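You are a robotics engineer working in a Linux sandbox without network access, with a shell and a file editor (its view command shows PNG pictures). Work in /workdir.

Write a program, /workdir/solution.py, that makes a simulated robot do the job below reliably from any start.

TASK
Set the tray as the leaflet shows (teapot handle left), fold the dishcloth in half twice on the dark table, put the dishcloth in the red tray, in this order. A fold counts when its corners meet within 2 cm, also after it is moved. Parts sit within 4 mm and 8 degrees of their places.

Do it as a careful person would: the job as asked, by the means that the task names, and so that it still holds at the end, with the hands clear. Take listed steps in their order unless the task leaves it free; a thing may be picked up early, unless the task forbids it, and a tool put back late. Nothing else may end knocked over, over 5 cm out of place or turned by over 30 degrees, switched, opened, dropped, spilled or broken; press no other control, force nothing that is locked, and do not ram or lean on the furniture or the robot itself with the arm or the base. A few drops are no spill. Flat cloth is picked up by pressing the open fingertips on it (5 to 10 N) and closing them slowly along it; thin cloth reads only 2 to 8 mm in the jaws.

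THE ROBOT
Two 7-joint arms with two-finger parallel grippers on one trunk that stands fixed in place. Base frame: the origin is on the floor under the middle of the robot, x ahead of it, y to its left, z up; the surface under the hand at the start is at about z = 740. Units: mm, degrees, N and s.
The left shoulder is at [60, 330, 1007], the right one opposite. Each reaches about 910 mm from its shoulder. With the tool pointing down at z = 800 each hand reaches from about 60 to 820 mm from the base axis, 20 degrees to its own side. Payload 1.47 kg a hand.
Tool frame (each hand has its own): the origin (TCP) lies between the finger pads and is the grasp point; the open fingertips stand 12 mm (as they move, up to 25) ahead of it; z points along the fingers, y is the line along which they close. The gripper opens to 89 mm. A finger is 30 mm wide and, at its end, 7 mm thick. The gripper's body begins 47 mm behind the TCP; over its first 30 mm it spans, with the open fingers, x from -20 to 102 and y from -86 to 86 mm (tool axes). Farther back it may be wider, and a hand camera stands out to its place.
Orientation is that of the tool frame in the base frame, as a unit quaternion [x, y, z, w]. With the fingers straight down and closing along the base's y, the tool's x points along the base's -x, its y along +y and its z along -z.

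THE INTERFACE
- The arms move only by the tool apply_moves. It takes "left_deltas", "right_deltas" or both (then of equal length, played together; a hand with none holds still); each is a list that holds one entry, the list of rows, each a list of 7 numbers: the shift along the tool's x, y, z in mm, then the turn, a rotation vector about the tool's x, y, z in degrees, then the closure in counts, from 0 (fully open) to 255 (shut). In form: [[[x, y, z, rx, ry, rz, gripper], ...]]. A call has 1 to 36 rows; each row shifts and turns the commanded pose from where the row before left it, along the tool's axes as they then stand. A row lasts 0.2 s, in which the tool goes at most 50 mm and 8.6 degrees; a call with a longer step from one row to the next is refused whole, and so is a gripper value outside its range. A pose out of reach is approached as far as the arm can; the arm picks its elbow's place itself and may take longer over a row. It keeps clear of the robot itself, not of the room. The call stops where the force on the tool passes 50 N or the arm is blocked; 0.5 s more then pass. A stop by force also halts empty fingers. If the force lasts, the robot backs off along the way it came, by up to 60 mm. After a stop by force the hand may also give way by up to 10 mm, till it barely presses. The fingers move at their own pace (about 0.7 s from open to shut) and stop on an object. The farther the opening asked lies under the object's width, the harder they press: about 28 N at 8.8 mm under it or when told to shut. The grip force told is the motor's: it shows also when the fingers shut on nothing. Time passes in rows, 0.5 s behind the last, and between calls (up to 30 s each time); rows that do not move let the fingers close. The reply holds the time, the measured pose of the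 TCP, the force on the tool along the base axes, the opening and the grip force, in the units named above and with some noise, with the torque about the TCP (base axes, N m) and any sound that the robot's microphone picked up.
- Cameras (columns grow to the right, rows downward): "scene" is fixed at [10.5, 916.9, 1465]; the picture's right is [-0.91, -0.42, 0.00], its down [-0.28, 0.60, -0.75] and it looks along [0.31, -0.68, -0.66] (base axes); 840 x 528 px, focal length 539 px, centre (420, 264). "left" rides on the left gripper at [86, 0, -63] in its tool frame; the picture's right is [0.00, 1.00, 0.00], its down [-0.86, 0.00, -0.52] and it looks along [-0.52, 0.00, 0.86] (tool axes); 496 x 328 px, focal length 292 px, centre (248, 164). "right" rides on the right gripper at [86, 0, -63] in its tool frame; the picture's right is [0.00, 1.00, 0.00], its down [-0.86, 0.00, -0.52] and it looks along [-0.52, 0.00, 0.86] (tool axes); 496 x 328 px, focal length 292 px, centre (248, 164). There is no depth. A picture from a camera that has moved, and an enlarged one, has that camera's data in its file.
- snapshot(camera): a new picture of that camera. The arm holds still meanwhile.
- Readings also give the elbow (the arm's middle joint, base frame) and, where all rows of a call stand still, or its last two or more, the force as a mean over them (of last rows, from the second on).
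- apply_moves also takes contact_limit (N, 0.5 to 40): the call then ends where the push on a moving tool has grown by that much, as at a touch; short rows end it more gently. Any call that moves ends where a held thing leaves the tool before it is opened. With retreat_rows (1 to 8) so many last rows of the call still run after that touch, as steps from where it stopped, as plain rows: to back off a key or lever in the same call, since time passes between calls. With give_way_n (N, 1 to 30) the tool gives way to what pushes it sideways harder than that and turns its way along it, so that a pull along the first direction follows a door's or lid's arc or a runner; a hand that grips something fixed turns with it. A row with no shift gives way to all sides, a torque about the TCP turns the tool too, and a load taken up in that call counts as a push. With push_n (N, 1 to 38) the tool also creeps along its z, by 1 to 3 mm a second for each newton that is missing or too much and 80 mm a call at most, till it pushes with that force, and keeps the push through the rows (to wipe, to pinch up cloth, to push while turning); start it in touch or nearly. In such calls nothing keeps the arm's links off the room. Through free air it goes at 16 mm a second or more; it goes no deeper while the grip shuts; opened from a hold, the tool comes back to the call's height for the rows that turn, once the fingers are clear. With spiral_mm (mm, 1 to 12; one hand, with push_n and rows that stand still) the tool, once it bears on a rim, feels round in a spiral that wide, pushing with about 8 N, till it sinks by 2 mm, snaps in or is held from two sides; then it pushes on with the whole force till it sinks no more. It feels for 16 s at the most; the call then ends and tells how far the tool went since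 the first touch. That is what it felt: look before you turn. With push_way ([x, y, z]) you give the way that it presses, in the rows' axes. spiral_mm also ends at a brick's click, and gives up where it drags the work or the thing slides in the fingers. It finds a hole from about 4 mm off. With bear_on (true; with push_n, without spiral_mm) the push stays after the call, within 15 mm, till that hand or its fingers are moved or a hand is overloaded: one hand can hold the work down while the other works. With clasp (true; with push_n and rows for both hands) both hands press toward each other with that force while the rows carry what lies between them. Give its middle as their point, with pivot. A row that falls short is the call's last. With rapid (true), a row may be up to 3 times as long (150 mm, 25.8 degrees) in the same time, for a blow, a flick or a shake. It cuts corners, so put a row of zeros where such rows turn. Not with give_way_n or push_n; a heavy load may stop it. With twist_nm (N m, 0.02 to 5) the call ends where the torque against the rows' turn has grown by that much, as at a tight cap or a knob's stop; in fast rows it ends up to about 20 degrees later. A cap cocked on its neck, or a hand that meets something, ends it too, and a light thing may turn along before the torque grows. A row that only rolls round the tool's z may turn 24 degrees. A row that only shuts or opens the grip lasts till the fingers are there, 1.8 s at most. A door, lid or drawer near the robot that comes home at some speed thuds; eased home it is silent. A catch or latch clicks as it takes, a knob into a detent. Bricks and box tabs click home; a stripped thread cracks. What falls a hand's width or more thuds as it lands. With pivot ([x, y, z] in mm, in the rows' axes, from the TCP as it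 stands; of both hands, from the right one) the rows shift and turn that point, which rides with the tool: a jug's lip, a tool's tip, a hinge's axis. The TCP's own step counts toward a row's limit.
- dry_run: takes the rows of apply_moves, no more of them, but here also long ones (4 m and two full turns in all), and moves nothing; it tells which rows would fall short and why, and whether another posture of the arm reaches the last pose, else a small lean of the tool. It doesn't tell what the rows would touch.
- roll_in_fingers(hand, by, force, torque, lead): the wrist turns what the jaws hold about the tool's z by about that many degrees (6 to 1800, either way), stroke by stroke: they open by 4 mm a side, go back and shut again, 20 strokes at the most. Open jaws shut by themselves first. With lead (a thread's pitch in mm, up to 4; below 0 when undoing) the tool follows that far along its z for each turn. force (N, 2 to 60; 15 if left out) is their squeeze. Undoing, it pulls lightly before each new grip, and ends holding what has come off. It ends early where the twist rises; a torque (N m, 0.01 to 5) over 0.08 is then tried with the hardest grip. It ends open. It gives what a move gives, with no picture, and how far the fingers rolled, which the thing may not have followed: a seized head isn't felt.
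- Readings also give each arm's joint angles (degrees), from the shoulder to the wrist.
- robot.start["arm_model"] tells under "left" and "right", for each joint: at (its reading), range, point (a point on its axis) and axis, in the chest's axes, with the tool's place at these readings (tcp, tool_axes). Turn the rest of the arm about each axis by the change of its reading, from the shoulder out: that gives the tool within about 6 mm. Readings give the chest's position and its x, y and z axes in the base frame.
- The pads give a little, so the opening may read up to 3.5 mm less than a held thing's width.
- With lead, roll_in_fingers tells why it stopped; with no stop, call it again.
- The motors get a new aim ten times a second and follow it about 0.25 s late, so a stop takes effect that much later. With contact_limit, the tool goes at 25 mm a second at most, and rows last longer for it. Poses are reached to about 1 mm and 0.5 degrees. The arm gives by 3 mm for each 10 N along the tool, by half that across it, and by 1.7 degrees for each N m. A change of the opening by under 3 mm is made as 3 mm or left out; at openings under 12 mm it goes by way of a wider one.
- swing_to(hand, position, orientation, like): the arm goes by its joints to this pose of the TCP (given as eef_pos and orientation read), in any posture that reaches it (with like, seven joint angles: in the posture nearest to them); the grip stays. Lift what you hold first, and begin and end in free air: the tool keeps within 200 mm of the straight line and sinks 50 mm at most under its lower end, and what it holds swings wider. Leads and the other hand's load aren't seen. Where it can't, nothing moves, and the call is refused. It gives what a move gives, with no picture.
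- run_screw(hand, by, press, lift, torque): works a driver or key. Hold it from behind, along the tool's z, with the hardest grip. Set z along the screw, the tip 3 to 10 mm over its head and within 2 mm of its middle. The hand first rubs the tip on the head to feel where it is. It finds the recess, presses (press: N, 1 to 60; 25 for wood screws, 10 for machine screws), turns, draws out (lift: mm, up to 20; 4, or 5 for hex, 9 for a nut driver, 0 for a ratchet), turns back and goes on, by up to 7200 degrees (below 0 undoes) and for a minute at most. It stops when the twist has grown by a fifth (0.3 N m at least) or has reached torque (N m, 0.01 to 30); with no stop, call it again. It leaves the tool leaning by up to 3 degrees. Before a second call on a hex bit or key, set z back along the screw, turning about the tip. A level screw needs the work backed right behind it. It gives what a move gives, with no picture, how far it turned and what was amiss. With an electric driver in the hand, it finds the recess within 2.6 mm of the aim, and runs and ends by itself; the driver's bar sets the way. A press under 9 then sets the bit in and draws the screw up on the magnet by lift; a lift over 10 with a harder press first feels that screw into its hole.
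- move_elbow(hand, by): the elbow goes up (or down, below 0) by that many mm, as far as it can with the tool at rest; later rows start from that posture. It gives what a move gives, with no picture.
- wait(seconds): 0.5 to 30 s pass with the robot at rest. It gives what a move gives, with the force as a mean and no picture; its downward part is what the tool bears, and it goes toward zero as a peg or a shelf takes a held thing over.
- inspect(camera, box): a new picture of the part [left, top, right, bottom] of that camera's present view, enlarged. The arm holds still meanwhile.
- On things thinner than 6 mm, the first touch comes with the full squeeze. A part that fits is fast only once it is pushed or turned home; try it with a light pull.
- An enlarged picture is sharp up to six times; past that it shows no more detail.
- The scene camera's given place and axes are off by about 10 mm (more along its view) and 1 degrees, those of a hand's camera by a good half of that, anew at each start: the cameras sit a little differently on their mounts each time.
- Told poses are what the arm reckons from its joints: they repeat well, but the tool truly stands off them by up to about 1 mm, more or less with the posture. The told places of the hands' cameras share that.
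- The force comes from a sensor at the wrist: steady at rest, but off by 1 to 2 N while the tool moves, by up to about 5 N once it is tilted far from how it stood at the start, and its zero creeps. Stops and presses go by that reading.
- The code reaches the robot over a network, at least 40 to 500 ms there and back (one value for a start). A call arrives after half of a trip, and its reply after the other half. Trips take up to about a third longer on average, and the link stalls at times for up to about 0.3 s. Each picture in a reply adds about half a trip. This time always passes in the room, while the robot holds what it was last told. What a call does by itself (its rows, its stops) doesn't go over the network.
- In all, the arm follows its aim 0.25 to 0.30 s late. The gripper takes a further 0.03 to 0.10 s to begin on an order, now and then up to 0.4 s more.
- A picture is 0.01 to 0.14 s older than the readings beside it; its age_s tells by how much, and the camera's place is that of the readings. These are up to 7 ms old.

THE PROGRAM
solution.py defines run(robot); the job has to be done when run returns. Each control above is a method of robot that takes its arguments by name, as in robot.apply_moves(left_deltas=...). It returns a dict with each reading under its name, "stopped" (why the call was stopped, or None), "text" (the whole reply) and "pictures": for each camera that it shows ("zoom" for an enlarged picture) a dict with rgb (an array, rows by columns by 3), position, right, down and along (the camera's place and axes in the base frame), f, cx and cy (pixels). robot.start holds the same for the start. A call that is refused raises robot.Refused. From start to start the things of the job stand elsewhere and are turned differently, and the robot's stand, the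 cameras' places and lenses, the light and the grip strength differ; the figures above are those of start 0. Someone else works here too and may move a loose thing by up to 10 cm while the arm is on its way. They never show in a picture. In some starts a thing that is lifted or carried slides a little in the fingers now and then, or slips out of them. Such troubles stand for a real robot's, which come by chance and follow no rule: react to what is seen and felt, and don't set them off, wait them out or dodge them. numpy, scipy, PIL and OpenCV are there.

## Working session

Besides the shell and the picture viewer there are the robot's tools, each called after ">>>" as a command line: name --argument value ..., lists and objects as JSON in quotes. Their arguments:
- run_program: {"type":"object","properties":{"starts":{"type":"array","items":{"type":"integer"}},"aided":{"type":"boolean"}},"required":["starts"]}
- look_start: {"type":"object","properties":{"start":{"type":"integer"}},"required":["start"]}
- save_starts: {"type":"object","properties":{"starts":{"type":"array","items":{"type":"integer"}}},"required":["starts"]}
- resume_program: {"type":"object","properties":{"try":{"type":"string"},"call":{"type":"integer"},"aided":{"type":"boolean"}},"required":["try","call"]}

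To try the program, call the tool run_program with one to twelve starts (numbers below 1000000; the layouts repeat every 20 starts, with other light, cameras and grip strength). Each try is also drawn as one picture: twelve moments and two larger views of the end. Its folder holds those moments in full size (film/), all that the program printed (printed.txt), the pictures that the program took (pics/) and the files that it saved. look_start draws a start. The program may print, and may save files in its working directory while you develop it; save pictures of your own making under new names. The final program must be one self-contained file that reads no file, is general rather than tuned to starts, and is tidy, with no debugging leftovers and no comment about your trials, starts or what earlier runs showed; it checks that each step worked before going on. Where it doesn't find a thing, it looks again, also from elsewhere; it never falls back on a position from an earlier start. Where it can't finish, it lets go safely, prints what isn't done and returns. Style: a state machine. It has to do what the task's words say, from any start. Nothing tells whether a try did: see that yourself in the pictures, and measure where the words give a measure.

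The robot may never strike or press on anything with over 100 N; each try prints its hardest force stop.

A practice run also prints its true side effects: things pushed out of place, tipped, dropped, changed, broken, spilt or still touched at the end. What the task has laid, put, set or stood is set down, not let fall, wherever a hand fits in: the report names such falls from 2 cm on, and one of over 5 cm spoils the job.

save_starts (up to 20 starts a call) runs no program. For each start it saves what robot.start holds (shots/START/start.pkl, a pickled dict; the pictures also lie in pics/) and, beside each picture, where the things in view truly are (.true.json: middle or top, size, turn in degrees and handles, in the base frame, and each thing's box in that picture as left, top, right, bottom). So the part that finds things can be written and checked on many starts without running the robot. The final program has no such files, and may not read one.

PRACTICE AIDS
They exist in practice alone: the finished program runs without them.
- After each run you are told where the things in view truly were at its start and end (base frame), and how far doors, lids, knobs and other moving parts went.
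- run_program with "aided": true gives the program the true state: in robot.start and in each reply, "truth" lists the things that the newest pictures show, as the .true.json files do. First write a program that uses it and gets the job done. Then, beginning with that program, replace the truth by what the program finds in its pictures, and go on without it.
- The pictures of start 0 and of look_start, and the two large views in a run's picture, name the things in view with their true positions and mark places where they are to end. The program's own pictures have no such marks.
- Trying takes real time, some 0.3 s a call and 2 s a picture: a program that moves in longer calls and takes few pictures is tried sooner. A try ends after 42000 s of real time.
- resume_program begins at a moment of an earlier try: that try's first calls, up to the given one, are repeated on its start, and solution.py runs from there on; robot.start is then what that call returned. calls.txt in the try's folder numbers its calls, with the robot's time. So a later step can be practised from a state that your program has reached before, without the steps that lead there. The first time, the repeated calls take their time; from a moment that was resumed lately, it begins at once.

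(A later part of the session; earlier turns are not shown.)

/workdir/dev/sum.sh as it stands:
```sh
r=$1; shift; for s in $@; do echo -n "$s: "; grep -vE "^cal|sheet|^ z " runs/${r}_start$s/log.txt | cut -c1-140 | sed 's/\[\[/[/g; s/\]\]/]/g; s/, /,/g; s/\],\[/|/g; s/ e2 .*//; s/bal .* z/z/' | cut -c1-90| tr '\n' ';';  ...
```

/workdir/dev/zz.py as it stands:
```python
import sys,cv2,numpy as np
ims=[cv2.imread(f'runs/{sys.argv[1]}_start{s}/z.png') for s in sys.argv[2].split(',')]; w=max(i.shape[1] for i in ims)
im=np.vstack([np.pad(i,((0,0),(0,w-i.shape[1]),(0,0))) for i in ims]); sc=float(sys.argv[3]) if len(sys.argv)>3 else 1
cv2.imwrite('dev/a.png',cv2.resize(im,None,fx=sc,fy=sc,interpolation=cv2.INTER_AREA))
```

>>> run_program --starts '[10,15,12,8,0,9,4,6,16,19,7,11]' --aided true

```text
start 10: the program ran to its end; ended at 129 s after 52 calls; force stops 0; side effects: none; picture: runs/041_start10/film.png
truly, at the start (base frame, mm): clay teapot middle [274.0, 381.0, 772.0], turned -10.0 degrees; tea strainer middle [231.0, 251.0, 758.0], turned 99.0 degrees; teapot lid middle [244.0, 170.0, 756.0], turned 87.0 degrees; green tea caddy middle [549.0, 506.0, 775.0], turned -78.0 degrees; caddy lid middle [341.0, 224.0, 750.0], turned 95.0 degrees; tasting cup middle [314.0, 514.0, 765.0], turned -79.0 degrees; tasting cup middle [650.0, 605.0, 765.0], turned -61.0 degrees; tasting cup middle [459.0, 543.0, 765.0], turned 46.0 degrees; tasting cup middle [344.0, 623.0, 765.0], turned 60.0 degrees; dishcloth middle [428.0, -33.0, 741.0], its own corners [[243.0, 98.0, 741.0], [261.0, -175.0, 741.0], [604.0, -158.0, 741.0], [586.0, 115.0, 742.0]], 100% lying open; dark table top [530.0, 100.0, 740.0], turned -90.0 degrees; towel basket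 top [400.0, -300.0, 745.0], turned -90.0 degrees; bamboo tea tray middle [485.0, 325.0, 748.0], turned -90.0 degrees; tea tray leaflet middle [721.0, 326.0, 873.0], turned -96.0 degrees; red tray middle [400.0, -300.0, 755.0], turned -90.0 degrees
truly, at the end (base frame, mm): clay teapot middle [274.0, 381.0, 772.0], turned -10.0 degrees; tea strainer middle [231.0, 251.0, 758.0], turned 99.0 degrees; teapot lid middle [244.0, 170.0, 756.0], turned 87.0 degrees; green tea caddy middle [549.0, 506.0, 775.0], turned -78.0 degrees; caddy lid middle [341.0, 224.0, 750.0], turned 95.0 degrees; tasting cup middle [314.0, 514.0, 765.0], turned -79.0 degrees; tasting cup middle [650.0, 605.0, 765.0], turned -61.0 degrees; tasting cup middle [459.0, 543.0, 765.0], turned 46.0 degrees; tasting cup middle [344.0, 623.0, 765.0], turned 60.0 degrees; dishcloth middle [384.0, 53.0, 745.0], its own corners [[457.0, 119.0, 741.0], [461.0, 114.0, 754.0], [478.0, 120.0, 741.0], [454.0, 119.0, 743.0]], 28% lying open; dark table top [530.0, 100.0, 740.0], turned -90.0 degrees; towel basket top [400.0, -300.0, 745.0], turned -90.0 degrees; bamboo tea tray middle [485.0, 325.0, 748.0], turned -90.0 degrees; tea tray leaflet middle [721.0, 326.0, 873.0], turned -96.0 degrees; red tray middle [400.0, -300.0, 755.0], turned -90.0 degrees

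start 15: the program ran to its end; ended at 110 s after 51 calls; force stops 0; side effects: none; picture: runs/041_start15/film.png
truly, at the start (base frame, mm): clay teapot middle [361.0, 380.0, 772.0], turned 1.0 degrees; tea strainer middle [326.0, 255.0, 758.0], turned 90.0 degrees; teapot lid middle [287.0, 166.0, 756.0], turned 92.0 degrees; green tea caddy middle [311.0, 520.0, 775.0], turned 139.0 degrees; caddy lid middle [401.0, 169.0, 750.0], turned 104.0 degrees; tasting cup middle [461.0, 614.0, 765.0], turned -47.0 degrees; tasting cup middle [621.0, 515.0, 765.0], turned 72.0 degrees; tasting cup middle [395.0, 517.0, 765.0], turned 165.0 degrees; tasting cup middle [562.0, 624.0, 765.0], turned 100.0 degrees; dishcloth middle [487.0, -35.0, 741.0], its own corners [[323.0, 120.0, 741.0], [302.0, -152.0, 741.0], [644.0, -184.0, 741.0], [664.0, 89.0, 742.0]], 100% lying open; dark table top [580.0, 100.0, 740.0], turned -90.0 degrees; towel basket top [450.0, -300.0, 745.0], turned -90.0 degrees; bamboo tea tray middle [535.0, 325.0, 748.0], turned -90.0 degrees; red tray middle [450.0, -300.0, 755.0], turned -90.0 degrees; tea tray leaflet middle [782.0, 252.0, 873.0], turned -87.0 degrees
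truly, at the end (base frame, mm): clay teapot middle [361.0, 380.0, 772.0], turned 1.0 degrees; tea strainer middle [326.0, 255.0, 758.0], turned 90.0 degrees; teapot lid middle [287.0, 166.0, 756.0], turned 92.0 degrees; green tea caddy middle [311.0, 520.0, 775.0], turned 139.0 degrees; caddy lid middle [401.0, 169.0, 750.0], turned 104.0 degrees; tasting cup middle [461.0, 614.0, 765.0], turned -47.0 degrees; tasting cup middle [621.0, 515.0, 765.0], turned 72.0 degrees; tasting cup middle [395.0, 517.0, 765.0], turned 165.0 degrees; tasting cup middle [562.0, 624.0, 765.0], turned 100.0 degrees; dishcloth middle [394.0, 88.0, 748.0], its own corners [[483.0, 115.0, 741.0], [475.0, 134.0, 756.0], [495.0, 145.0, 750.0], [479.0, 111.0, 743.0]], 26% lying open; dark table top [580.0, 100.0, 740.0], turned -90.0 degrees; bamboo tea tray middle [535.0, 325.0, 748.0], turned -90.0 degrees; tea tray leaflet middle [782.0, 252.0, 873.0], turned -87.0 degrees; red tray middle [450.0, -300.0, 755.0], turned -90.0 degrees

start 12: the program ran to its end; ended at 113 s after 51 calls; force stops 0; side effects: none; picture: runs/041_start12/film.png
truly, at the start (base frame, mm): clay teapot middle [309.0, 373.0, 772.0], turned -1.0 degrees; tea strainer middle [246.0, 188.0, 758.0], turned 69.0 degrees; teapot lid middle [267.0, 101.0, 756.0], turned 89.0 degrees; green tea caddy middle [342.0, 191.0, 775.0], turned 100.0 degrees; caddy lid middle [350.0, 109.0, 750.0], turned 85.0 degrees; tasting cup middle [265.0, 505.0, 765.0], turned 41.0 degrees; tasting cup middle [435.0, 468.0, 765.0], turned 103.0 degrees; tasting cup middle [454.0, 573.0, 765.0], turned -117.0 degrees; tasting cup middle [639.0, 484.0, 765.0], turned 52.0 degrees; dishcloth middle [370.0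, -80.0, 741.0], its own corners [[199.0, 68.0, 741.0], [191.0, -205.0, 741.0], [533.0, -221.0, 741.0], [541.0, 53.0, 742.0]], 100% lying open; dark table top [530.0, 50.0, 740.0], turned -90.0 degrees; towel basket top [400.0, -350.0, 745.0], turned -90.0 degrees; bamboo tea tray middle [485.0, 275.0, 748.0], turned -90.0 degrees; tea tray leaflet middle [752.0, 202.0, 873.0], turned -87.0 degrees
truly, at the end (base frame, mm): clay teapot middle [309.0, 373.0, 772.0], turned -1.0 degrees; tea strainer middle [246.0, 188.0, 758.0], turned 69.0 degrees; teapot lid middle [267.0, 101.0, 756.0], turned 89.0 degrees; green tea caddy middle [342.0, 191.0, 775.0], turned 100.0 degrees; caddy lid middle [356.0, 129.0, 750.0], turned 77.0 degrees; tasting cup middle [265.0, 505.0, 765.0], turned 41.0 degrees; tasting cup middle [435.0, 468.0, 765.0], turned 103.0 degrees; tasting cup middle [454.0, 573.0, 765.0], turned -117.0 degrees; tasting cup middle [639.0, 484.0, 765.0], turned 52.0 degrees; dishcloth middle [379.0, -4.0, 748.0], its own corners [[460.0, 69.0, 741.0], [390.0, -73.0, 760.0], [467.0, 67.0, 746.0], [458.0, 69.0, 744.0]], 27% lying open; dark table top [530.0, 50.0, 740.0], turned -90.0 degrees; bamboo tea tray middle [485.0, 275.0, 748.0], turned -90.0 degrees; tea tray leaflet middle [752.0, 202.0, 873.0], turned -87.0 degrees; red tray middle [400.0, -350.0, 755.0], turned -90.0 degrees

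start 8: the program ran to its end; ended at 135 s after 51 calls; force stops 0; side effects: none; picture: runs/041_start8/film.png
truly, at the start (base frame, mm): clay teapot middle [324.0, 327.0, 772.0], turned -3.0 degrees; tea strainer middle [302.0, 192.0, 758.0], turned 75.0 degrees; teapot lid middle [299.0, 106.0, 756.0], turned 96.0 degrees; green tea caddy middle [401.0, 210.0, 775.0], turned 91.0 degrees; caddy lid middle [417.0, 93.0, 750.0], turned -84.0 degrees; tasting cup middle [323.0, 465.0, 765.0], turned 72.0 degrees; tasting cup middle [492.0, 542.0, 765.0], turned -27.0 degrees; tasting cup middle [629.0, 555.0, 765.0], turned 134.0 degrees; tasting cup middle [429.0, 456.0, 765.0], turned -8.0 degrees; dishcloth middle [425.0, -88.0, 741.0], its own corners [[251.0, 57.0, 741.0], [248.0, -217.0, 741.0], [591.0, -227.0, 741.0], [594.0, 47.0, 742.0]], 100% lying open; dark table top [580.0, 50.0, 740.0], turned -90.0 degrees; towel basket top [450.0, -350.0, 745.0], turned -90.0 degrees; bamboo tea tray middle [535.0, 275.0, 748.0], turned -90.0 degrees; tea tray leaflet middle [762.0, 263.0, 873.0], turned -84.0 degrees; red tray middle [450.0, -350.0, 755.0], turned -90.0 degrees
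truly, at the end (base frame, mm): clay teapot middle [324.0, 327.0, 772.0], turned -3.0 degrees; tea strainer middle [302.0, 192.0, 758.0], turned 75.0 degrees; teapot lid middle [299.0, 106.0, 756.0], turned 96.0 degrees; green tea caddy middle [401.0, 210.0, 775.0], turned 91.0 degrees; caddy lid middle [417.0, 93.0, 750.0], turned -84.0 degrees; tasting cup middle [323.0, 465.0, 765.0], turned 72.0 degrees; tasting cup middle [492.0, 542.0, 765.0], turned -27.0 degrees; tasting cup middle [629.0, 555.0, 765.0], turned 134.0 degrees; tasting cup middle [429.0, 456.0, 765.0], turned -8.0 degrees; dishcloth middle [404.0, 2.0, 747.0], its own corners [[475.0, 70.0, 741.0], [479.0, 61.0, 755.0], [492.0, 71.0, 747.0], [474.0, 69.0, 743.0]], 27% lying open; dark table top [580.0, 50.0, 740.0], turned -90.0 degrees; bamboo tea tray middle [535.0, 275.0, 748.0], turned -90.0 degrees; tea tray leaflet middle [762.0, 263.0, 873.0], turned -84.0 degrees; red tray middle [450.0, -350.0, 755.0], turned -90.0 degrees

start 0: the program ran to its end; ended at 115 s after 51 calls; force stops 0; side effects: none; picture: runs/041_start0/film.png
truly, at the start (base frame, mm): clay teapot middle [306.0, 307.0, 772.0], turned 4.0 degrees; tea strainer middle [249.0, 138.0, 758.0], turned 90.0 degrees; teapot lid middle [247.0, 55.0, 756.0], turned 78.0 degrees; green tea caddy middle [328.0, 168.0, 775.0], turned 87.0 degrees; caddy lid middle [338.0, 66.0, 750.0], turned 70.0 degrees; tasting cup middle [541.0, 437.0, 765.0], turned 134.0 degrees; tasting cup middle [255.0, 472.0, 765.0], turned -59.0 degrees; tasting cup middle [371.0, 447.0, 765.0], turned 74.0 degrees; tasting cup middle [432.0, 537.0, 765.0], turned -119.0 degrees; dishcloth middle [378.0, -133.0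, 741.0], its own corners [[205.0, 13.0, 741.0], [200.0, -261.0, 741.0], [543.0, -273.0, 741.0], [548.0, 1.0, 742.0]], 100% lying open; dark table top [530.0, 0.0, 740.0], turned -90.0 degrees; towel basket top [400.0, -400.0, 745.0], turned -90.0 degrees; bamboo tea tray middle [485.0, 225.0, 748.0], turned -90.0 degrees; tea tray leaflet middle [755.0, 148.0, 873.0], turned -90.0 degrees; red tray middle [400.0, -400.0, 755.0], turned -90.0 degrees
truly, at the end (base frame, mm): clay teapot middle [306.0, 307.0, 772.0], turned 4.0 degrees; tea strainer middle [249.0, 138.0, 758.0], turned 90.0 degrees; teapot lid middle [247.0, 55.0, 756.0], turned 78.0 degrees; green tea caddy middle [328.0, 168.0, 775.0], turned 87.0 degrees; caddy lid middle [338.0, 82.0, 750.0], turned 71.0 degrees; tasting cup middle [541.0, 437.0, 765.0], turned 134.0 degrees; tasting cup middle [255.0, 472.0, 765.0], turned -59.0 degrees; tasting cup middle [371.0, 447.0, 765.0], turned 74.0 degrees; tasting cup middle [432.0, 537.0, 765.0], turned -119.0 degrees; dishcloth middle [385.0, -44.0, 748.0], its own corners [[463.0, 16.0, 741.0], [456.0, 16.0, 755.0], [467.0, 25.0, 748.0], [462.0, 15.0, 743.0]], 26% lying open; dark table top [530.0, 0.0, 740.0], turned -90.0 degrees; towel basket top [400.0, -400.0, 745.0], turned -90.0 degrees; bamboo tea tray middle [485.0, 225.0, 748.0], turned -90.0 degrees; tea tray leaflet middle [755.0, 148.0, 873.0], turned -90.0 degrees; red tray middle [400.0, -400.0, 755.0], turned -90.0 degrees

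start 9: the program ran to its end; ended at 116 s after 51 calls; force stops 0; side effects: none; picture: runs/041_start9/film.png
truly, at the start (base frame, mm): clay teapot middle [340.0, 283.0, 772.0], turned -3.0 degrees; tea strainer middle [321.0, 150.0, 758.0], turned 110.0 degrees; teapot lid middle [314.0, 62.0, 756.0], turned 93.0 degrees; green tea caddy middle [405.0, 152.0, 775.0], turned 87.0 degrees; caddy lid middle [400.0, 66.0, 750.0], turned 94.0 degrees; tasting cup middle [390.0, 400.0, 765.0], turned 94.0 degrees; tasting cup middle [598.0, 442.0, 765.0], turned -101.0 degrees; tasting cup middle [514.0, 423.0, 765.0], turned -13.0 degrees; tasting cup middle [469.0, 545.0, 765.0], turned -31.0 degrees; dishcloth middle [436.0, -135.0, 741.0], its own corners [[254.0, 0.0, 741.0], [266.0, -273.0, 741.0], [609.0, -264.0, 741.0], [597.0, 9.0, 742.0]], 100% lying open; dark table top [580.0, 0.0, 740.0], turned -90.0 degrees; towel basket top [450.0, -400.0, 745.0], turned -90.0 degrees; bamboo tea tray middle [535.0, 225.0, 748.0], turned -90.0 degrees
truly, at the end (base frame, mm): clay teapot middle [340.0, 283.0, 772.0], turned -3.0 degrees; tea strainer middle [321.0, 150.0, 758.0], turned 110.0 degrees; teapot lid middle [309.0, 75.0, 756.0], turned 99.0 degrees; green tea caddy middle [405.0, 152.0, 775.0], turned 87.0 degrees; caddy lid middle [400.0, 66.0, 750.0], turned 94.0 degrees; tasting cup middle [390.0, 400.0, 765.0], turned 94.0 degrees; tasting cup middle [598.0, 442.0, 765.0], turned -101.0 degrees; tasting cup middle [514.0, 423.0, 765.0], turned -13.0 degrees; tasting cup middle [469.0, 545.0, 765.0], turned -31.0 degrees; dishcloth middle [398.0, -18.0, 748.0], its own corners [[487.0, 15.0, 741.0], [472.0, 29.0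, 760.0], [493.0, 38.0, 757.0], [483.0, 10.0, 743.0]], 25% lying open; dark table top [580.0, 0.0, 740.0], turned -90.0 degrees; towel basket top [450.0, -400.0, 745.0], turned -90.0 degrees; bamboo tea tray middle [535.0, 225.0, 748.0], turned -90.0 degrees; tea tray leaflet middle [794.0, 179.0, 873.0], turned -96.0 degrees; red tray middle [450.0, -400.0, 755.0], turned -90.0 degrees

start 4: the program ran to its end; ended at 114 s after 52 calls; force stops 0; side effects: none; picture: runs/041_start4/film.png
truly, at the start (base frame, mm): clay teapot middle [306.0, 281.0, 772.0], turned 1.0 degrees; tea strainer middle [260.0, 161.0, 758.0], turned 88.0 degrees; teapot lid middle [259.0, 69.0, 756.0], turned 83.0 degrees; green tea caddy middle [342.0, 138.0, 775.0], turned 87.0 degrees; caddy lid middle [339.0, 51.0, 750.0], turned 96.0 degrees; tasting cup middle [383.0, 508.0, 765.0], turned -138.0 degrees; tasting cup middle [430.0, 421.0, 765.0], turned 107.0 degrees; tasting cup middle [284.0, 416.0, 765.0], turned 106.0 degrees; tasting cup middle [511.0, 487.0, 765.0], turned 70.0 degrees; dishcloth middle [372.0, -137.0, 741.0], its own corners [[195.0, 4.0, 741.0], [198.0, -269.0, 741.0], [541.0, -270.0, 741.0], [537.0, 3.0, 742.0]], 100% lying open; dark table top [530.0, 0.0, 740.0], turned -90.0 degrees; red tray middle [400.0, -400.0, 755.0], turned -90.0 degrees; bamboo tea tray middle [485.0, 225.0, 748.0], turned -90.0 degrees; tea tray leaflet middle [685.0, 293.0, 873.0], turned -90.0 degrees
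truly, at the end (base frame, mm): clay teapot middle [306.0, 281.0, 772.0], turned 1.0 degrees; tea strainer middle [260.0, 161.0, 758.0], turned 88.0 degrees; teapot lid middle [259.0, 69.0, 756.0], turned 83.0 degrees; green tea caddy middle [342.0, 138.0, 775.0], turned 87.0 degrees; caddy lid middle [344.0, 83.0, 750.0], turned 93.0 degrees; tasting cup middle [383.0, 508.0, 765.0], turned -138.0 degrees; tasting cup middle [430.0, 421.0, 765.0], turned 107.0 degrees; tasting cup middle [284.0, 416.0, 765.0], turned 106.0 degrees; tasting cup middle [511.0, 487.0, 765.0], turned 70.0 degrees; dishcloth middle [384.0, -38.0, 747.0], its own corners [[463.0, 18.0, 741.0], [467.0, 16.0, 753.0], [478.0, 29.0, 748.0], [462.0, 16.0, 743.0]], 29% lying open; dark table top [530.0, 0.0, 740.0], turned -90.0 degrees; bamboo tea tray middle [485.0, 225.0, 748.0], turned -90.0 degrees; tea tray leaflet middle [685.0, 293.0, 873.0], turned -90.0 degrees; red tray middle [400.0, -400.0, 755.0], turned -90.0 degrees

start 6: the program ran to its end; ended at 116 s after 51 calls; force stops 0; side effects: none; picture: runs/041_start6/film.png
truly, at the start (base frame, mm): clay teapot middle [293.0, 293.0, 772.0], turned 0.0 degrees; tea strainer middle [292.0, 444.0, 758.0], turned -4.0 degrees; teapot lid middle [262.0, 75.0, 756.0], turned -103.0 degrees; green tea caddy middle [349.0, 152.0, 775.0], turned 77.0 degrees; caddy lid middle [274.0, 165.0, 750.0], turned 89.0 degrees; tasting cup middle [631.0, 499.0, 765.0], turned -167.0 degrees; tasting cup middle [472.0, 522.0, 765.0], turned 70.0 degrees; tasting cup middle [381.0, 528.0, 765.0], turned -154.0 degrees; tasting cup middle [420.0, 424.0, 765.0], turned 22.0 degrees; dishcloth middle [378.0, -126.0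, 741.0], its own corners [[189.0, -3.0, 741.0], [217.0, -275.0, 741.0], [559.0, -244.0, 741.0], [530.0, 28.0, 742.0]], 100% lying open; dark table top [530.0, 0.0, 740.0], turned -90.0 degrees; towel basket top [400.0, -400.0, 745.0], turned -90.0 degrees; bamboo tea tray middle [485.0, 225.0, 748.0], turned -90.0 degrees; tea tray leaflet middle [701.0, 209.0, 873.0], turned -87.0 degrees
truly, at the end (base frame, mm): clay teapot middle [293.0, 293.0, 772.0], turned 0.0 degrees; tea strainer middle [292.0, 444.0, 758.0], turned -4.0 degrees; teapot lid middle [262.0, 75.0, 756.0], turned -103.0 degrees; green tea caddy middle [349.0, 152.0, 775.0], turned 77.0 degrees; caddy lid middle [274.0, 165.0, 750.0], turned 89.0 degrees; tasting cup middle [631.0, 499.0, 765.0], turned -167.0 degrees; tasting cup middle [472.0, 522.0, 765.0], turned 70.0 degrees; tasting cup middle [381.0, 528.0, 765.0], turned -154.0 degrees; tasting cup middle [420.0, 424.0, 765.0], turned 22.0 degrees; dishcloth middle [386.0, -26.0, 748.0], its own corners [[513.0, 17.0, 741.0], [365.0, -134.0, 760.0], [462.0, 17.0, 751.0], [513.0, 19.0, 744.0]], 35% lying open; dark table top [530.0, 0.0, 740.0], turned -90.0 degrees; towel basket top [400.0, -400.0, 745.0], turned -90.0 degrees; bamboo tea tray middle [485.0, 225.0, 748.0], turned -90.0 degrees; tea tray leaflet middle [701.0, 209.0, 873.0], turned -87.0 degrees; red tray middle [400.0, -400.0, 755.0], turned -90.0 degrees

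start 16: the program ran to its end; ended at 127 s after 51 calls; force stops 0; side effects: none; picture: runs/041_start16/film.png
truly, at the start (base frame, mm): clay teapot middle [411.0, 280.0, 772.0], turned -1.0 degrees; tea strainer middle [344.0, 159.0, 758.0], turned 100.0 degrees; teapot lid middle [352.0, 78.0, 756.0], turned 87.0 degrees; green tea caddy middle [447.0, 143.0, 775.0], turned 93.0 degrees; caddy lid middle [433.0, 55.0, 750.0], turned 81.0 degrees; tasting cup middle [353.0, 433.0, 765.0], turned 66.0 degrees; tasting cup middle [583.0, 520.0, 765.0], turned -10.0 degrees; tasting cup middle [582.0, 414.0, 765.0], turned -98.0 degrees; tasting cup middle [445.0, 468.0, 765.0], turned -119.0 degrees; dishcloth middle [528.0, -133.0, 741.0], its own corners [[346.0, 1.0, 741.0], [359.0, -272.0, 741.0], [702.0, -261.0, 741.0], [689.0, 12.0, 742.0]], 100% lying open; dark table top [630.0, 0.0, 740.0], turned -90.0 degrees; bamboo tea tray middle [585.0, 225.0, 748.0], turned -90.0 degrees; red tray middle [500.0, -400.0, 755.0], turned -90.0 degrees
truly, at the end (base frame, mm): clay teapot middle [411.0, 280.0, 772.0], turned -1.0 degrees; tea strainer middle [344.0, 159.0, 758.0], turned 100.0 degrees; teapot lid middle [354.0, 87.0, 756.0], turned 91.0 degrees; green tea caddy middle [447.0, 143.0, 775.0], turned 93.0 degrees; caddy lid middle [421.0, 92.0, 750.0], turned 91.0 degrees; tasting cup middle [353.0, 433.0, 765.0], turned 66.0 degrees; tasting cup middle [583.0, 520.0, 765.0], turned -10.0 degrees; tasting cup middle [582.0, 414.0, 765.0], turned -98.0 degrees; tasting cup middle [445.0, 468.0, 765.0], turned -119.0 degrees; dishcloth middle [397.0, -44.0, 748.0], its own corners [[488.0, 17.0, 741.0], [400.0, -118.0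, 757.0], [476.0, 31.0, 757.0], [491.0, 11.0, 743.0]], 27% lying open; dark table top [630.0, 0.0, 740.0], turned -90.0 degrees; bamboo tea tray middle [585.0, 225.0, 748.0], turned -90.0 degrees; red tray middle [500.0, -400.0, 755.0], turned -90.0 degrees; tea tray leaflet middle [856.0, 174.0, 873.0], turned -90.0 degrees

start 19: the program ran to its end; ended at 112 s after 51 calls; force stops 0; side effects: none; picture: runs/041_start19/film.png
truly, at the start (base frame, mm): clay teapot middle [387.0, 286.0, 772.0], turned 165.0 degrees; tea strainer middle [362.0, 157.0, 758.0], turned 91.0 degrees; teapot lid middle [331.0, 69.0, 756.0], turned 98.0 degrees; green tea caddy middle [448.0, 158.0, 775.0], turned 94.0 degrees; caddy lid middle [415.0, 41.0, 750.0], turned -2.0 degrees; tasting cup middle [335.0, 411.0, 765.0], turned 88.0 degrees; tasting cup middle [352.0, 527.0, 765.0], turned -109.0 degrees; tasting cup middle [557.0, 455.0, 765.0], turned -63.0 degrees; tasting cup middle [702.0, 424.0, 765.0], turned -118.0 degrees; dishcloth middle [489.0, -125.0, 741.0], its own corners [[316.0, 20.0, 741.0], [311.0, -253.0, 741.0], [654.0, -264.0, 741.0], [659.0, 9.0, 742.0]], 100% lying open; dark table top [630.0, 0.0, 740.0], turned -90.0 degrees; towel basket top [500.0, -400.0, 745.0], turned -90.0 degrees; bamboo tea tray middle [585.0, 225.0, 748.0], turned -90.0 degrees; red tray middle [500.0, -400.0, 755.0], turned -90.0 degrees
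truly, at the end (base frame, mm): clay teapot middle [387.0, 286.0, 772.0], turned 165.0 degrees; tea strainer middle [362.0, 157.0, 758.0], turned 91.0 degrees; teapot lid middle [330.0, 86.0, 756.0], turned 100.0 degrees; green tea caddy middle [448.0, 158.0, 775.0], turned 94.0 degrees; caddy lid middle [416.0, 43.0, 750.0], turned 0.0 degrees; tasting cup middle [335.0, 411.0, 765.0], turned 88.0 degrees; tasting cup middle [352.0, 527.0, 765.0], turned -109.0 degrees; tasting cup middle [557.0, 455.0, 765.0], turned -63.0 degrees; tasting cup middle [702.0, 424.0, 765.0], turned -118.0 degrees; dishcloth middle [394.0, -50.0, 747.0], its own corners [[489.0, 18.0, 741.0], [360.0, -122.0, 743.0], [483.0, 13.0, 752.0], [490.0, 13.0, 743.0]], 28% lying open; dark table top [630.0, 0.0, 740.0], turned -90.0 degrees; towel basket top [500.0, -400.0, 745.0], turned -90.0 degrees; bamboo tea tray middle [585.0, 225.0, 748.0], turned -90.0 degrees; tea tray leaflet middle [831.0, 120.0, 873.0], turned -86.0 degrees; red tray middle [500.0, -400.0, 755.0], turned -90.0 degrees

start 7: the program ran to its end; ended at 113 s after 51 calls; force stops 0; side effects: none; picture: runs/041_start7/film.png
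truly, at the start (base frame, mm): clay teapot middle [389.0, 343.0, 772.0], turned -6.0 degrees; tea strainer middle [338.0, 209.0, 758.0], turned 98.0 degrees; teapot lid middle [331.0, 126.0, 756.0], turned 94.0 degrees; green tea caddy middle [435.0, 198.0, 775.0], turned 83.0 degrees; caddy lid middle [452.0, 122.0, 750.0], turned 83.0 degrees; tasting cup middle [645.0, 488.0, 765.0], turned 62.0 degrees; tasting cup middle [624.0, 588.0, 765.0], turned 146.0 degrees; tasting cup middle [429.0, 483.0, 765.0], turned -67.0 degrees; tasting cup middle [451.0, 575.0, 765.0], turned -150.0 degrees; dishcloth middle [532.0, -87.0, 741.0], its own corners [[365.0, 66.0, 741.0], [349.0, -206.0, 741.0], [691.0, -233.0, 741.0], [707.0, 41.0, 742.0]], 100% lying open; dark table top [630.0, 50.0, 740.0], turned -90.0 degrees; towel basket top [500.0, -350.0, 745.0], turned -90.0 degrees; bamboo tea tray middle [585.0, 275.0, 748.0], turned -90.0 degrees; red tray middle [500.0, -350.0, 755.0], turned -90.0 degrees
truly, at the end (base frame, mm): clay teapot middle [389.0, 343.0, 772.0], turned -6.0 degrees; tea strainer middle [338.0, 209.0, 758.0], turned 98.0 degrees; teapot lid middle [330.0, 136.0, 756.0], turned 96.0 degrees; green tea caddy middle [435.0, 198.0, 775.0], turned 83.0 degrees; caddy lid middle [444.0, 144.0, 750.0], turned 86.0 degrees; tasting cup middle [645.0, 488.0, 765.0], turned 62.0 degrees; tasting cup middle [624.0, 588.0, 765.0], turned 146.0 degrees; tasting cup middle [429.0, 483.0, 765.0], turned -67.0 degrees; tasting cup middle [451.0, 575.0, 765.0], turned -150.0 degrees; dishcloth middle [400.0, 25.0, 747.0], its own corners [[486.0, 71.0, 741.0], [484.0, 68.0, 754.0], [495.0, 77.0, 747.0], [485.0, 66.0, 743.0]], 28% lying open; dark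 table top [630.0, 50.0, 740.0], turned -90.0 degrees; bamboo tea tray middle [585.0, 275.0, 748.0], turned -90.0 degrees; red tray middle [500.0, -350.0, 755.0], turned -90.0 degrees; tea tray leaflet middle [849.0, 274.0, 873.0], turned -87.0 degrees

start 11: the program ran to its end; ended at 122 s after 54 calls; force stops 0; side effects: none; picture: runs/041_start11/film.png
truly, at the start (base frame, mm): clay teapot middle [415.0, 356.0, 772.0], turned -3.0 degrees; tea strainer middle [331.0, 190.0, 758.0], turned 95.0 degrees; teapot lid middle [345.0, 109.0, 756.0], turned 84.0 degrees; green tea caddy middle [442.0, 223.0, 775.0], turned 100.0 degrees; caddy lid middle [576.0, 94.0, 750.0], turned 160.0 degrees; tasting cup middle [613.0, 477.0, 765.0], turned -10.0 degrees; tasting cup middle [518.0, 539.0, 765.0], turned 152.0 degrees; tasting cup middle [681.0, 586.0, 765.0], turned -40.0 degrees; tasting cup middle [411.0, 516.0, 765.0], turned 85.0 degrees; dishcloth middle [469.0, -90.0, 741.0], its own corners [[296.0, 56.0, 741.0], [292.0, -218.0, 741.0], [634.0, -228.0, 741.0], [638.0, 45.0, 742.0]], 100% lying open; dark table top [630.0, 50.0, 740.0], turned -90.0 degrees; towel basket top [500.0, -350.0, 745.0], turned -90.0 degrees; bamboo tea tray middle [585.0, 275.0, 748.0], turned -90.0 degrees
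truly, at the end (base frame, mm): clay teapot middle [415.0, 356.0, 772.0], turned -3.0 degrees; tea strainer middle [331.0, 190.0, 758.0], turned 95.0 degrees; teapot lid middle [351.0, 136.0, 756.0], turned 80.0 degrees; green tea caddy middle [442.0, 223.0, 775.0], turned 100.0 degrees; caddy lid middle [576.0, 94.0, 750.0], turned 160.0 degrees; tasting cup middle [613.0, 477.0, 765.0], turned -10.0 degrees; tasting cup middle [518.0, 539.0, 765.0], turned 152.0 degrees; tasting cup middle [681.0, 586.0, 765.0], turned -40.0 degrees; tasting cup middle [411.0, 516.0, 765.0], turned 85.0 degrees; dishcloth middle [406.0, 8.0, 748.0], its own corners [[468.0, 90.0, 741.0], [418.0, -50.0, 760.0], [489.0, 32.0, 759.0], [468.0, 88.0, 743.0]], 26% lying open; dark table top [630.0, 50.0, 740.0], turned -90.0 degrees; towel basket top [500.0, -350.0, 745.0], turned -90.0 degrees; bamboo tea tray middle [585.0, 275.0, 748.0], turned -90.0 degrees; tea tray leaflet middle [826.0, 205.0, 873.0], turned -78.0 degrees; red tray middle [500.0, -350.0, 755.0], turned -90.0 degrees
```

```bash
cd /workdir; sh dev/sum.sh 041 10 15 12 8 0 9 4 6 16 19 7 11; python3 dev/zz.py 041 10,15,12,8,0,9,4,6,11 .8
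```

```text
10: PAR (22,36,9,0);fold1 e1 [-7,0|3,0]; z [0.1,0.8] w [6.7,7.8]; w 5.2 8.1;open [0,-14,21|21,0,8|-3,0,2] max 28 25 h 27;press [3,-4,14|21,1,0|-2,0,2] max 23 23 h 25;press [4,-5,13|21,1,0|-3,0,2] max 24 24 h 25;
15: PAR (22,40,9,0);fold1 e1 [-6,0|1,1]; z [0.3,0.6] w [5.1,6.5]; w 4.0 6.1;open [-9,-32,17|2,-33,19|-4,-4,2] max 38 33 h 38;press [-7,19,15|12,31,8|-4,-4,2] max 38 38 h 44;press [-8,19,15|12,30,9|-4,-4,2] max 38 37 h 44;
12: PAR (30,36,9,0);fold1 e1 [-8,0|1,0]; z [-0.1,0.6] w [2.3,11.5]; w 2.3 11.5;open [-64,-147,19|7,-9,18|-1,0,2] max 161 160 h 34;press [-70,-142,19|7,-2,6|-1,0,3] max 160 159 h 35;press [-70,-142,19|7,-2,5|-2,0,3] max 160 159 h 35;
8: PAR (30,40,9,0);fold1 e1 [-9,0|2,0]; z [-0.3,0.8] w [2.9,5.7]; w 2.9 5.7;open [0,-13,18|16,1,6|-2,0,2] max 24 21 h 35;press [4,-9,14|17,2,4|0,-1,2] max 19 17 h 35;press [4,-9,14|17,1,6|-1,-1,2] max 18 18 h 35;
0: PAR (38,36,9,0);fold1 e1 [-8,0|1,1]; z [0.4,0.8] w [6.1,6.1]; w 2.3 6.1;open [-7,-17,22|5,-2,17|-1,-1,2] max 28 19 h 42;press [-7,0,14|4,9,7|-1,-1,2] max 15 14 h 42;press [-7,0,14|4,9,7|-1,-1,2] max 15 14 h 42;
9: PAR (38,40,9,0);fold1 e1 [-6,1|0,2]; z [0.2,0.6] w [3.7,3.7]; w 2.8 3.7;open [-14,-27,15|-1,-31,17|-3,-5,2] max 35 31 h 37;press [-15,15,18|6,23,16|-4,-5,2] max 32 29 h 39;press [-15,14,19|6,23,16|-4,-5,2] max 32 29 h 39;
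4: PAR (22,38,12,0);fold1 e1 [-5,1|2,2]; z [-0.1,0.7] w [4.5,5.6]; w 3.8 4.9;open [3,-18,20|14,4,18|-1,-2,2] max 27 24 h 32;press [4,-2,13|15,11,8|-1,-2,2] max 21 20 h 33;press [4,-2,12|15,11,7|-1,-2,2] max 21 20 h 33;
6: PAR (30,38,12,0);fold1 e1 [-5,3|2,3]; z [-0.2,0.6] w [4.7,4.3]; w 2.5 2.5;open [-128,-175,24|-51,-23,20|-1,1,3] max 218 217 h 38;press [-151,-150,20|-51,0,10|0,1,3] max 214 213 h 41;press [-148,-151,19|-51,0,10|0,2,3] max 213 212 h 42;
16: PAR (38,38,12,0);fold1 e1 [-5,5|-4,6]; z [0.8,0.1] w [3.6,2.5]; w 2.5 2.5;open [-70,-147,17|-13,8,18|4,-6,2] max 165 165 h 40;press [-88,-135,16|-11,13,16|3,-7,2] max 166 166 h 40;press [-88,-135,16|-12,14,16|3,-6,2] max 167 167 h 40;
19: PAR (22,44,9,0);fold1 e1 [-6,4|-1,4]; z [0.6,1.1] w [6.5,6.1]; w 2.9 2.5;open [-127,-160,0|-6,-18,21|1,-5,2] max 204 204 h 42;press [-128,-140,2|-5,-5,11|1,-5,2] max 189 189 h 35;press [-129,-140,2|-6,-5,11|1,-5,2] max 190 190 h 35;
7: PAR (30,44,9,0);fold1 e1 [-5,2|-2,4]; z [0.2,0.4] w [7.7,7.3]; w 6.4 5.5;open [-11,-29,22|4,-28,19|0,-5,2] max 38 31 h 32;press [-2,-3,14|9,6,6|-1,-5,2] max 16 14 h 32;press [-2,-3,13|9,6,6|-1,-5,2] max 15 14 h 32;
11: PAR (16,38,9,0);fold1 e1 [-7,0|1,1]; z [0.1,1.5] w [6.8,6.5]; w 6.8 1.9;open [-71,-136,25|-14,-81,40|-1,-2,3] max 155 153 h 41;press [-49,-141,20|20,-60,24|-1,-2,3] max 150 149 h 36;press [-50,-140,19|21,-58,18|0,-2,2] max 149 148 h 36;
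```

View /workdir/dev/a.png

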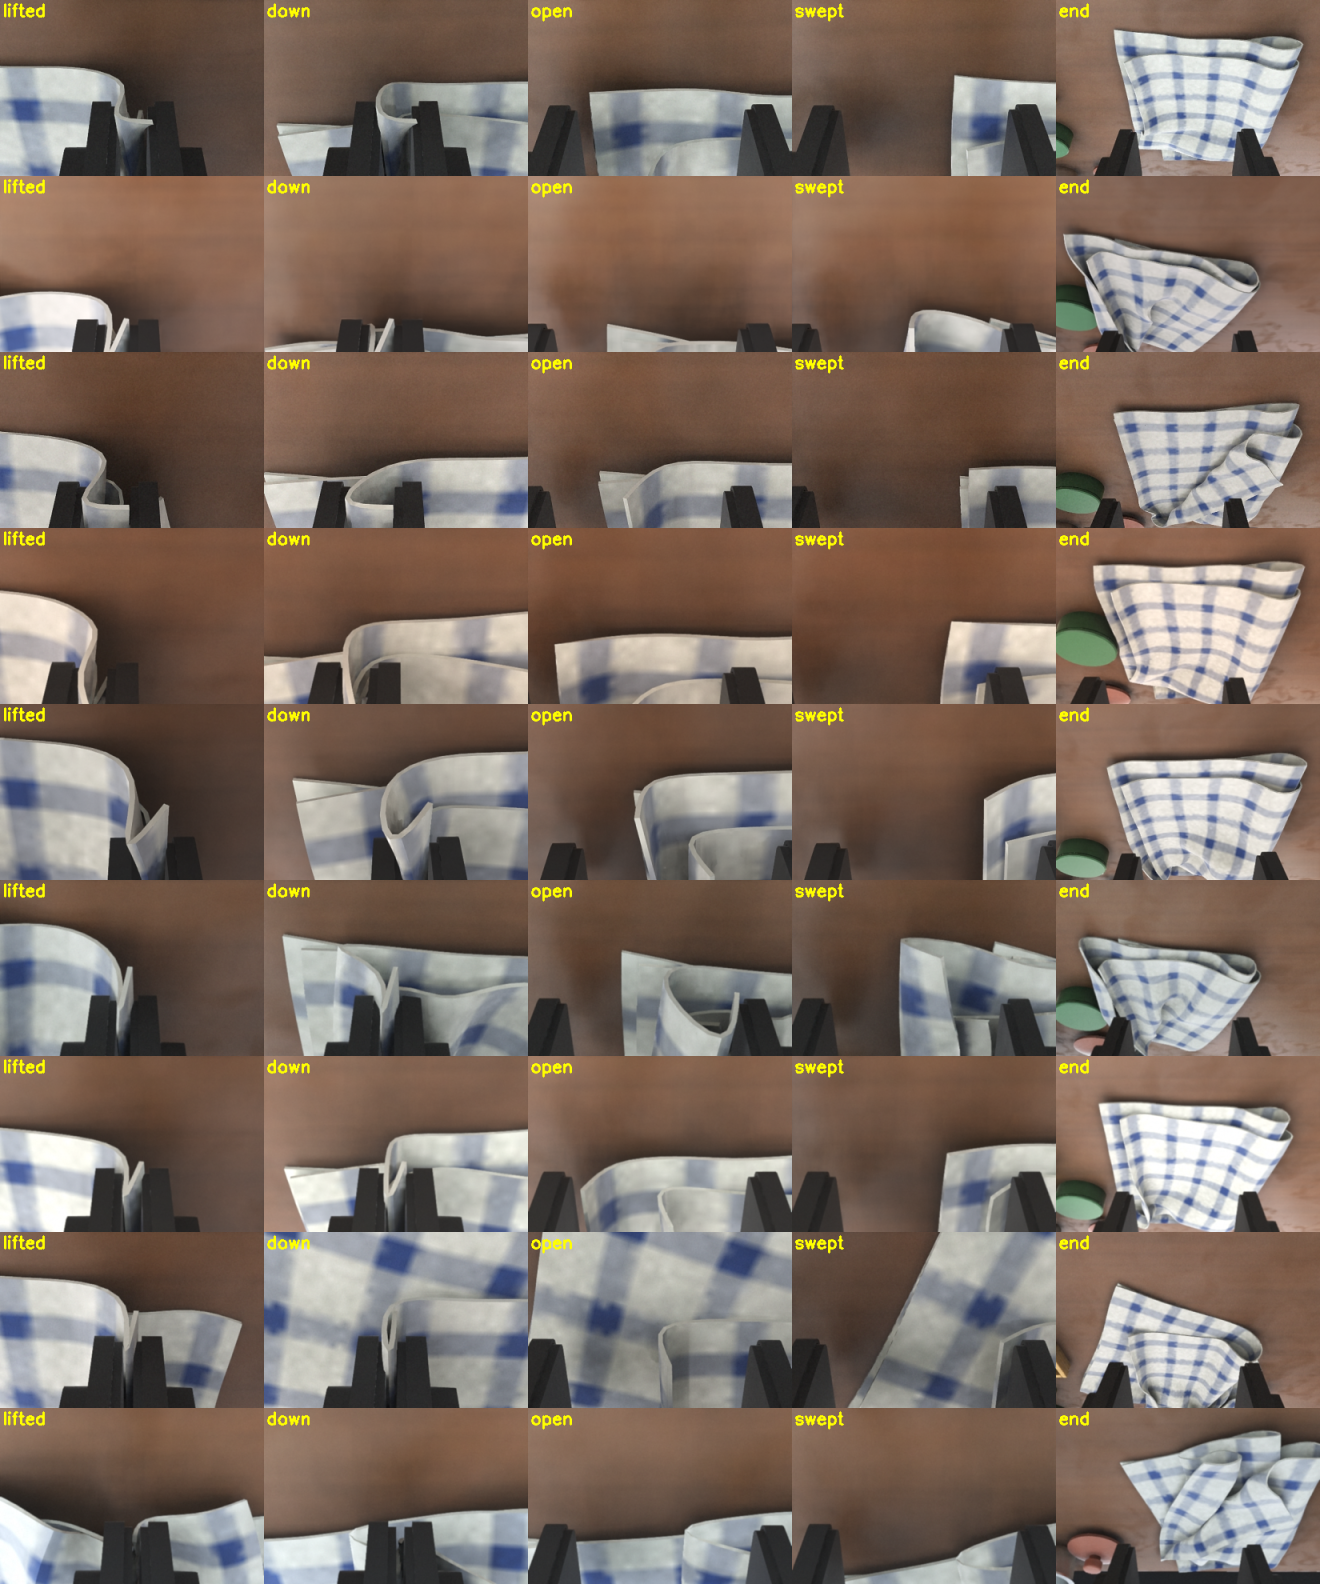

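```bash
cd /workdir; grep -l swept runs/*/log.txt | tr '\n' ' '; echo; for f in $(grep -l swept runs/*/log.txt); do echo -n "$f: "; grep -E "^PAR|^open|^swept|^fold2" $f | sed 's/\[\[/[/g; s/\]\]/]/g; s/, /,/g; s/\],\[/|/g' | tr '\n' ';'; echo; done | cut -c6-260; sh dev/sum.sh 036 10 15 12 8 0 9; grep -E "^open" runs/036_start*/log.txt
```

```text
runs/026_start0/log.txt runs/026_start10/log.txt runs/026_start12/log.txt runs/026_start15/log.txt runs/026_start8/log.txt runs/026_start9/log.txt runs/028_start0/log.txt runs/028_start10/log.txt runs/028_start12/log.txt runs/028_start15/log.txt runs/028_start8/log.txt runs/028_start9/log.txt 
026_start0/log.txt: PAR (46,9,7,4,100,44,12);open e1 [-15,-27|2,4] e2 [-46,-268|-29,-237] max 271 h 21;swept e1 [-16,-14|6,4] e2 [-37,-244|-15,-226] max 246 h 19;fold2 e1 [-16,-14|6,4] e2 [-37,-247|-15,-229] max 249 h 20;
026_start10/log.txt: PAR (54,9,7,4,100,50,12);open e1 [2,-4|2,1] e2 [2,-264|2,-259] max 264 h 18;swept e1 [4,-3|10,11] e2 [68,-258|74,-244] max 266 h 25;fold2 e1 [4,-3|10,11] e2 [71,-260|77,-246] max 269 h 24;
026_start12/log.txt: PAR (54,9,7,6,92,56,12);open e1 [-4,2|5,7] e2 [-1,-80|8,-75] max 82 h 39;swept e1 [-5,0|5,6] e2 [-9,-67|1,-61] max 67 h 40;fold2 e1 [-4,5|6,6] e2 [-9,-69|1,-68] max 74 h 39;
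026_start15/log.txt: PAR (50,9,7,6,100,44,12);open e1 [-2,-32|-2,9] e2 [-9,-51|-9,-10] max 56 h 36;swept e1 [-4,-35|-2,11] e2 [-10,-53|-8,-7] max 59 h 34;fold2 e1 [-4,-35|-2,10] e2 [-11,-53|-9,-8] max 58 h 34;
026_start8/log.txt: PAR (50,9,7,4,92,50,12);open e1 [-10,-27|-2,7] e2 [-17,-39|-9,-5] max 47 h 33;swept e1 [4,-33|-3,8] e2 [0,-48|-7,-7] max 54 h 27;fold2 e1 [5,-27|-3,7] e2 [1,-42|-7,-8] max 47 h 23;
026_start9/log.txt: PAR (50,6,7,6,100,38,12);open e1 [-12,5|1,1] e2 [-3,-61|10,-65] max 72 h 35;swept e1 [-11,4|-1,3] e2 [5,-61|15,-62] max 72 h 35;fold2 e1 [-11,4|-1,2] e2 [5,-61|15,-63] max 72 h 34;
028_start0/log.txt: PAR (44,-5,3,7,[(65,4,-1),(65,4,-1),(65,6,0)]);open e1 [-11,-16|1,2] e2 [-13,-9|-1,9] max 20 h 34;swept e1 [-5,-17|1,2] e2 [-7,-5|-1,14] max 17 h 27;swept e1 [-5,-16|1,2] e2 [-5,-5|1,13] max 16 h 31;swept e1 [-4,-17|0,1] e2 [-1,-4|3,14
028_start10/log.txt: PAR (56,-5,2.5,7,[(75,4,0),(75,4,0),(70,6,0)]);open e1 [-13,-25|-1,2] e2 [-11,-29|1,-2] max 36 h 38;swept e1 [-4,-23|0,2] e2 [-4,-24|0,1] max 28 h 24;swept e1 [2,-21|-1,2] e2 [2,-22|-1,1] max 25 h 23;swept e1 [5,-25|0,3] e2 [3,-27|-2,
028_start12/log.txt: PAR (68,-5,2.5,7,[(85,3,0),(85,3,0),(75,6,1)]);open e1 [-12,-26|0,4] e2 [-15,-36|-3,-6] max 43 h 40;swept e1 [-5,-25|0,4] e2 [-9,-29|-4,0] max 33 h 22;swept e1 [-13,-18|0,4] e2 [-16,-22|-3,0] max 30 h 24;swept e1 [-20,6|1,3] e2 [-24,3
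028_start15/log.txt: PAR (56,-5,4,7,[(75,6,-2),(75,6,-2),(70,6,0)]);open e1 [0,-33|1,2] e2 [-1,-28|0,7] max 33 h 28;swept e1 [2,-23|2,3] e2 [0,-15|0,11] max 24 h 27;swept e1 [2,-21|2,2] e2 [0,-12|0,11] max 22 h 27;swept e1 [2,-20|1,3] e2 [1,-12|0,11] max 
028_start8/log.txt: PAR (56,-5,2.5,7,[(75,7,0),(75,7,0),(65,4,0)]);open e1 [-87,-134|0,12] e2 [-92,-145|-5,1] max 172 h 34;swept e1 [-103,-113|0,13] e2 [-98,-123|5,3] max 159 h 35;swept e1 [-104,-108|-1,14] e2 [-98,-118|5,4] max 155 h 36;swept e1 [-103,-1
028_start9/log.txt: PAR (56,-5,2.5,10,[(75,4,1),(75,4,1),(60,4,0)]);open e1 [-12,-22|-3,3] e2 [-15,-22|-6,3] max 34 h 37;swept e1 [-10,-13|-4,3] e2 [-10,-14|-4,2] max 22 h 31;swept e1 [-10,-11|-4,4] e2 [-9,-14|-3,1] max 21 h 43;swept e1 [-10,-10|-3,4] e2 
10: PAR (47,10,0.3,0);fold1 e1 [-6,1|2,1]; z [0.3,0.8] w [3.3,5.5];lifted e1 [-8,1|1,1]; w 2.2 4.8;open e1 [-8,-20|2,1];
15: PAR (47,8,0.35,0);fold1 e1 [-5,1|1,1]; z [0.5,0.6] w [8.0,6.5];lifted e1 [-6,0|1,2]; w 6.8 6.5;open e1 [-14,-4|4,4];
12: PAR (40,10,0.3,0);fold1 e1 [-8,-1|3,0]; z [-0.9,0.5] w [2.3,5.6];lifted e1 [-11,1|3,1]; w 2.3 5.2;open e1 [-16,-12|3,1];
8: PAR (53,10,0.3,0);fold1 e1 [-4,5|-4,6]; z [-0.0,0.4] w [3.9,6.5];lifted e1 [-3,0|-4,6]; w 3.6 3.6;open e1 [-2,-23|-2,5];
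0: PAR (59,10,0.3,0);fold1 e1 [-7,4|-2,5]; z [0.4,0.9] w [4.9,3.4];lifted e1 [-4,1|-2,6]; w 4.9 3.4;open e1 [1,-37|-2,6];
9: PAR (47,12,0.25,0);fold1 e1 [-4,4|-2,5]; z [-0.1,0.4] w [6.8,4.3];lifted e1 [-8,0|-1,4]; w 5.6 4.3;open e1 [-3,-19|-2,5];
runs/036_start0/log.txt:open e1 [[1, -37], [-2, 6]] e2 [[5, -48], [2, -5]] max 53 h 39
runs/036_start10/log.txt:open e1 [[-8, -20], [2, 1]] e2 [[-5, -22], [5, -1]] max 29 h 32
runs/036_start12/log.txt:open e1 [[-16, -12], [3, 1]] e2 [[-17, -10], [2, 3]] max 26 h 32
runs/036_start15/log.txt:open e1 [[-14, -4], [4, 4]] e2 [[-2, -4], [16, 4]] max 17 h 53
runs/036_start8/log.txt:open e1 [[-2, -23], [-2, 5]] e2 [[-3, -24], [-3, 4]] max 30 h 35
runs/036_start9/log.txt:open e1 [[-3, -19], [-2, 5]] e2 [[-8, -25], [-7, -1]] max 32 h 40
```

```bash
cd /workdir; grep -il tent dev/*.py; python3 dev/zz.py 036 10,15,12,8,0,9 1.0; grep -h bal runs/041_start{12,6,16,19,11,10,4,7}/log.txt
```

```text
 bal [(-1.6, 0.28)] z [-0.1, 0.6] w [2.3, 11.5]
 bal [(-1.6, 0.18)] z [-0.2, 0.6] w [4.7, 4.3]
 bal [(-1.6, 0.33)] z [0.8, 0.1] w [3.6, 2.5]
 bal [(-1.6, 0.39)] z [0.6, 1.1] w [6.5, 6.1]
 bal [(-1.6, 0.9), (-0.8, 0.79), (0.0, 0.55), (0.5, 0.23)] z [0.1, 1.5] w [6.8, 6.5]
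 bal [(-1.6, 0.55), (-1.1, 0.26)] z [0.1, 0.8] w [6.7, 7.8]
 bal [(-1.6, 0.17), (-1.9, 0.25)] z [-0.1, 0.7] w [4.5, 5.6]
 bal [(-1.6, 0.35)] z [0.2, 0.4] w [7.7, 7.3]
```

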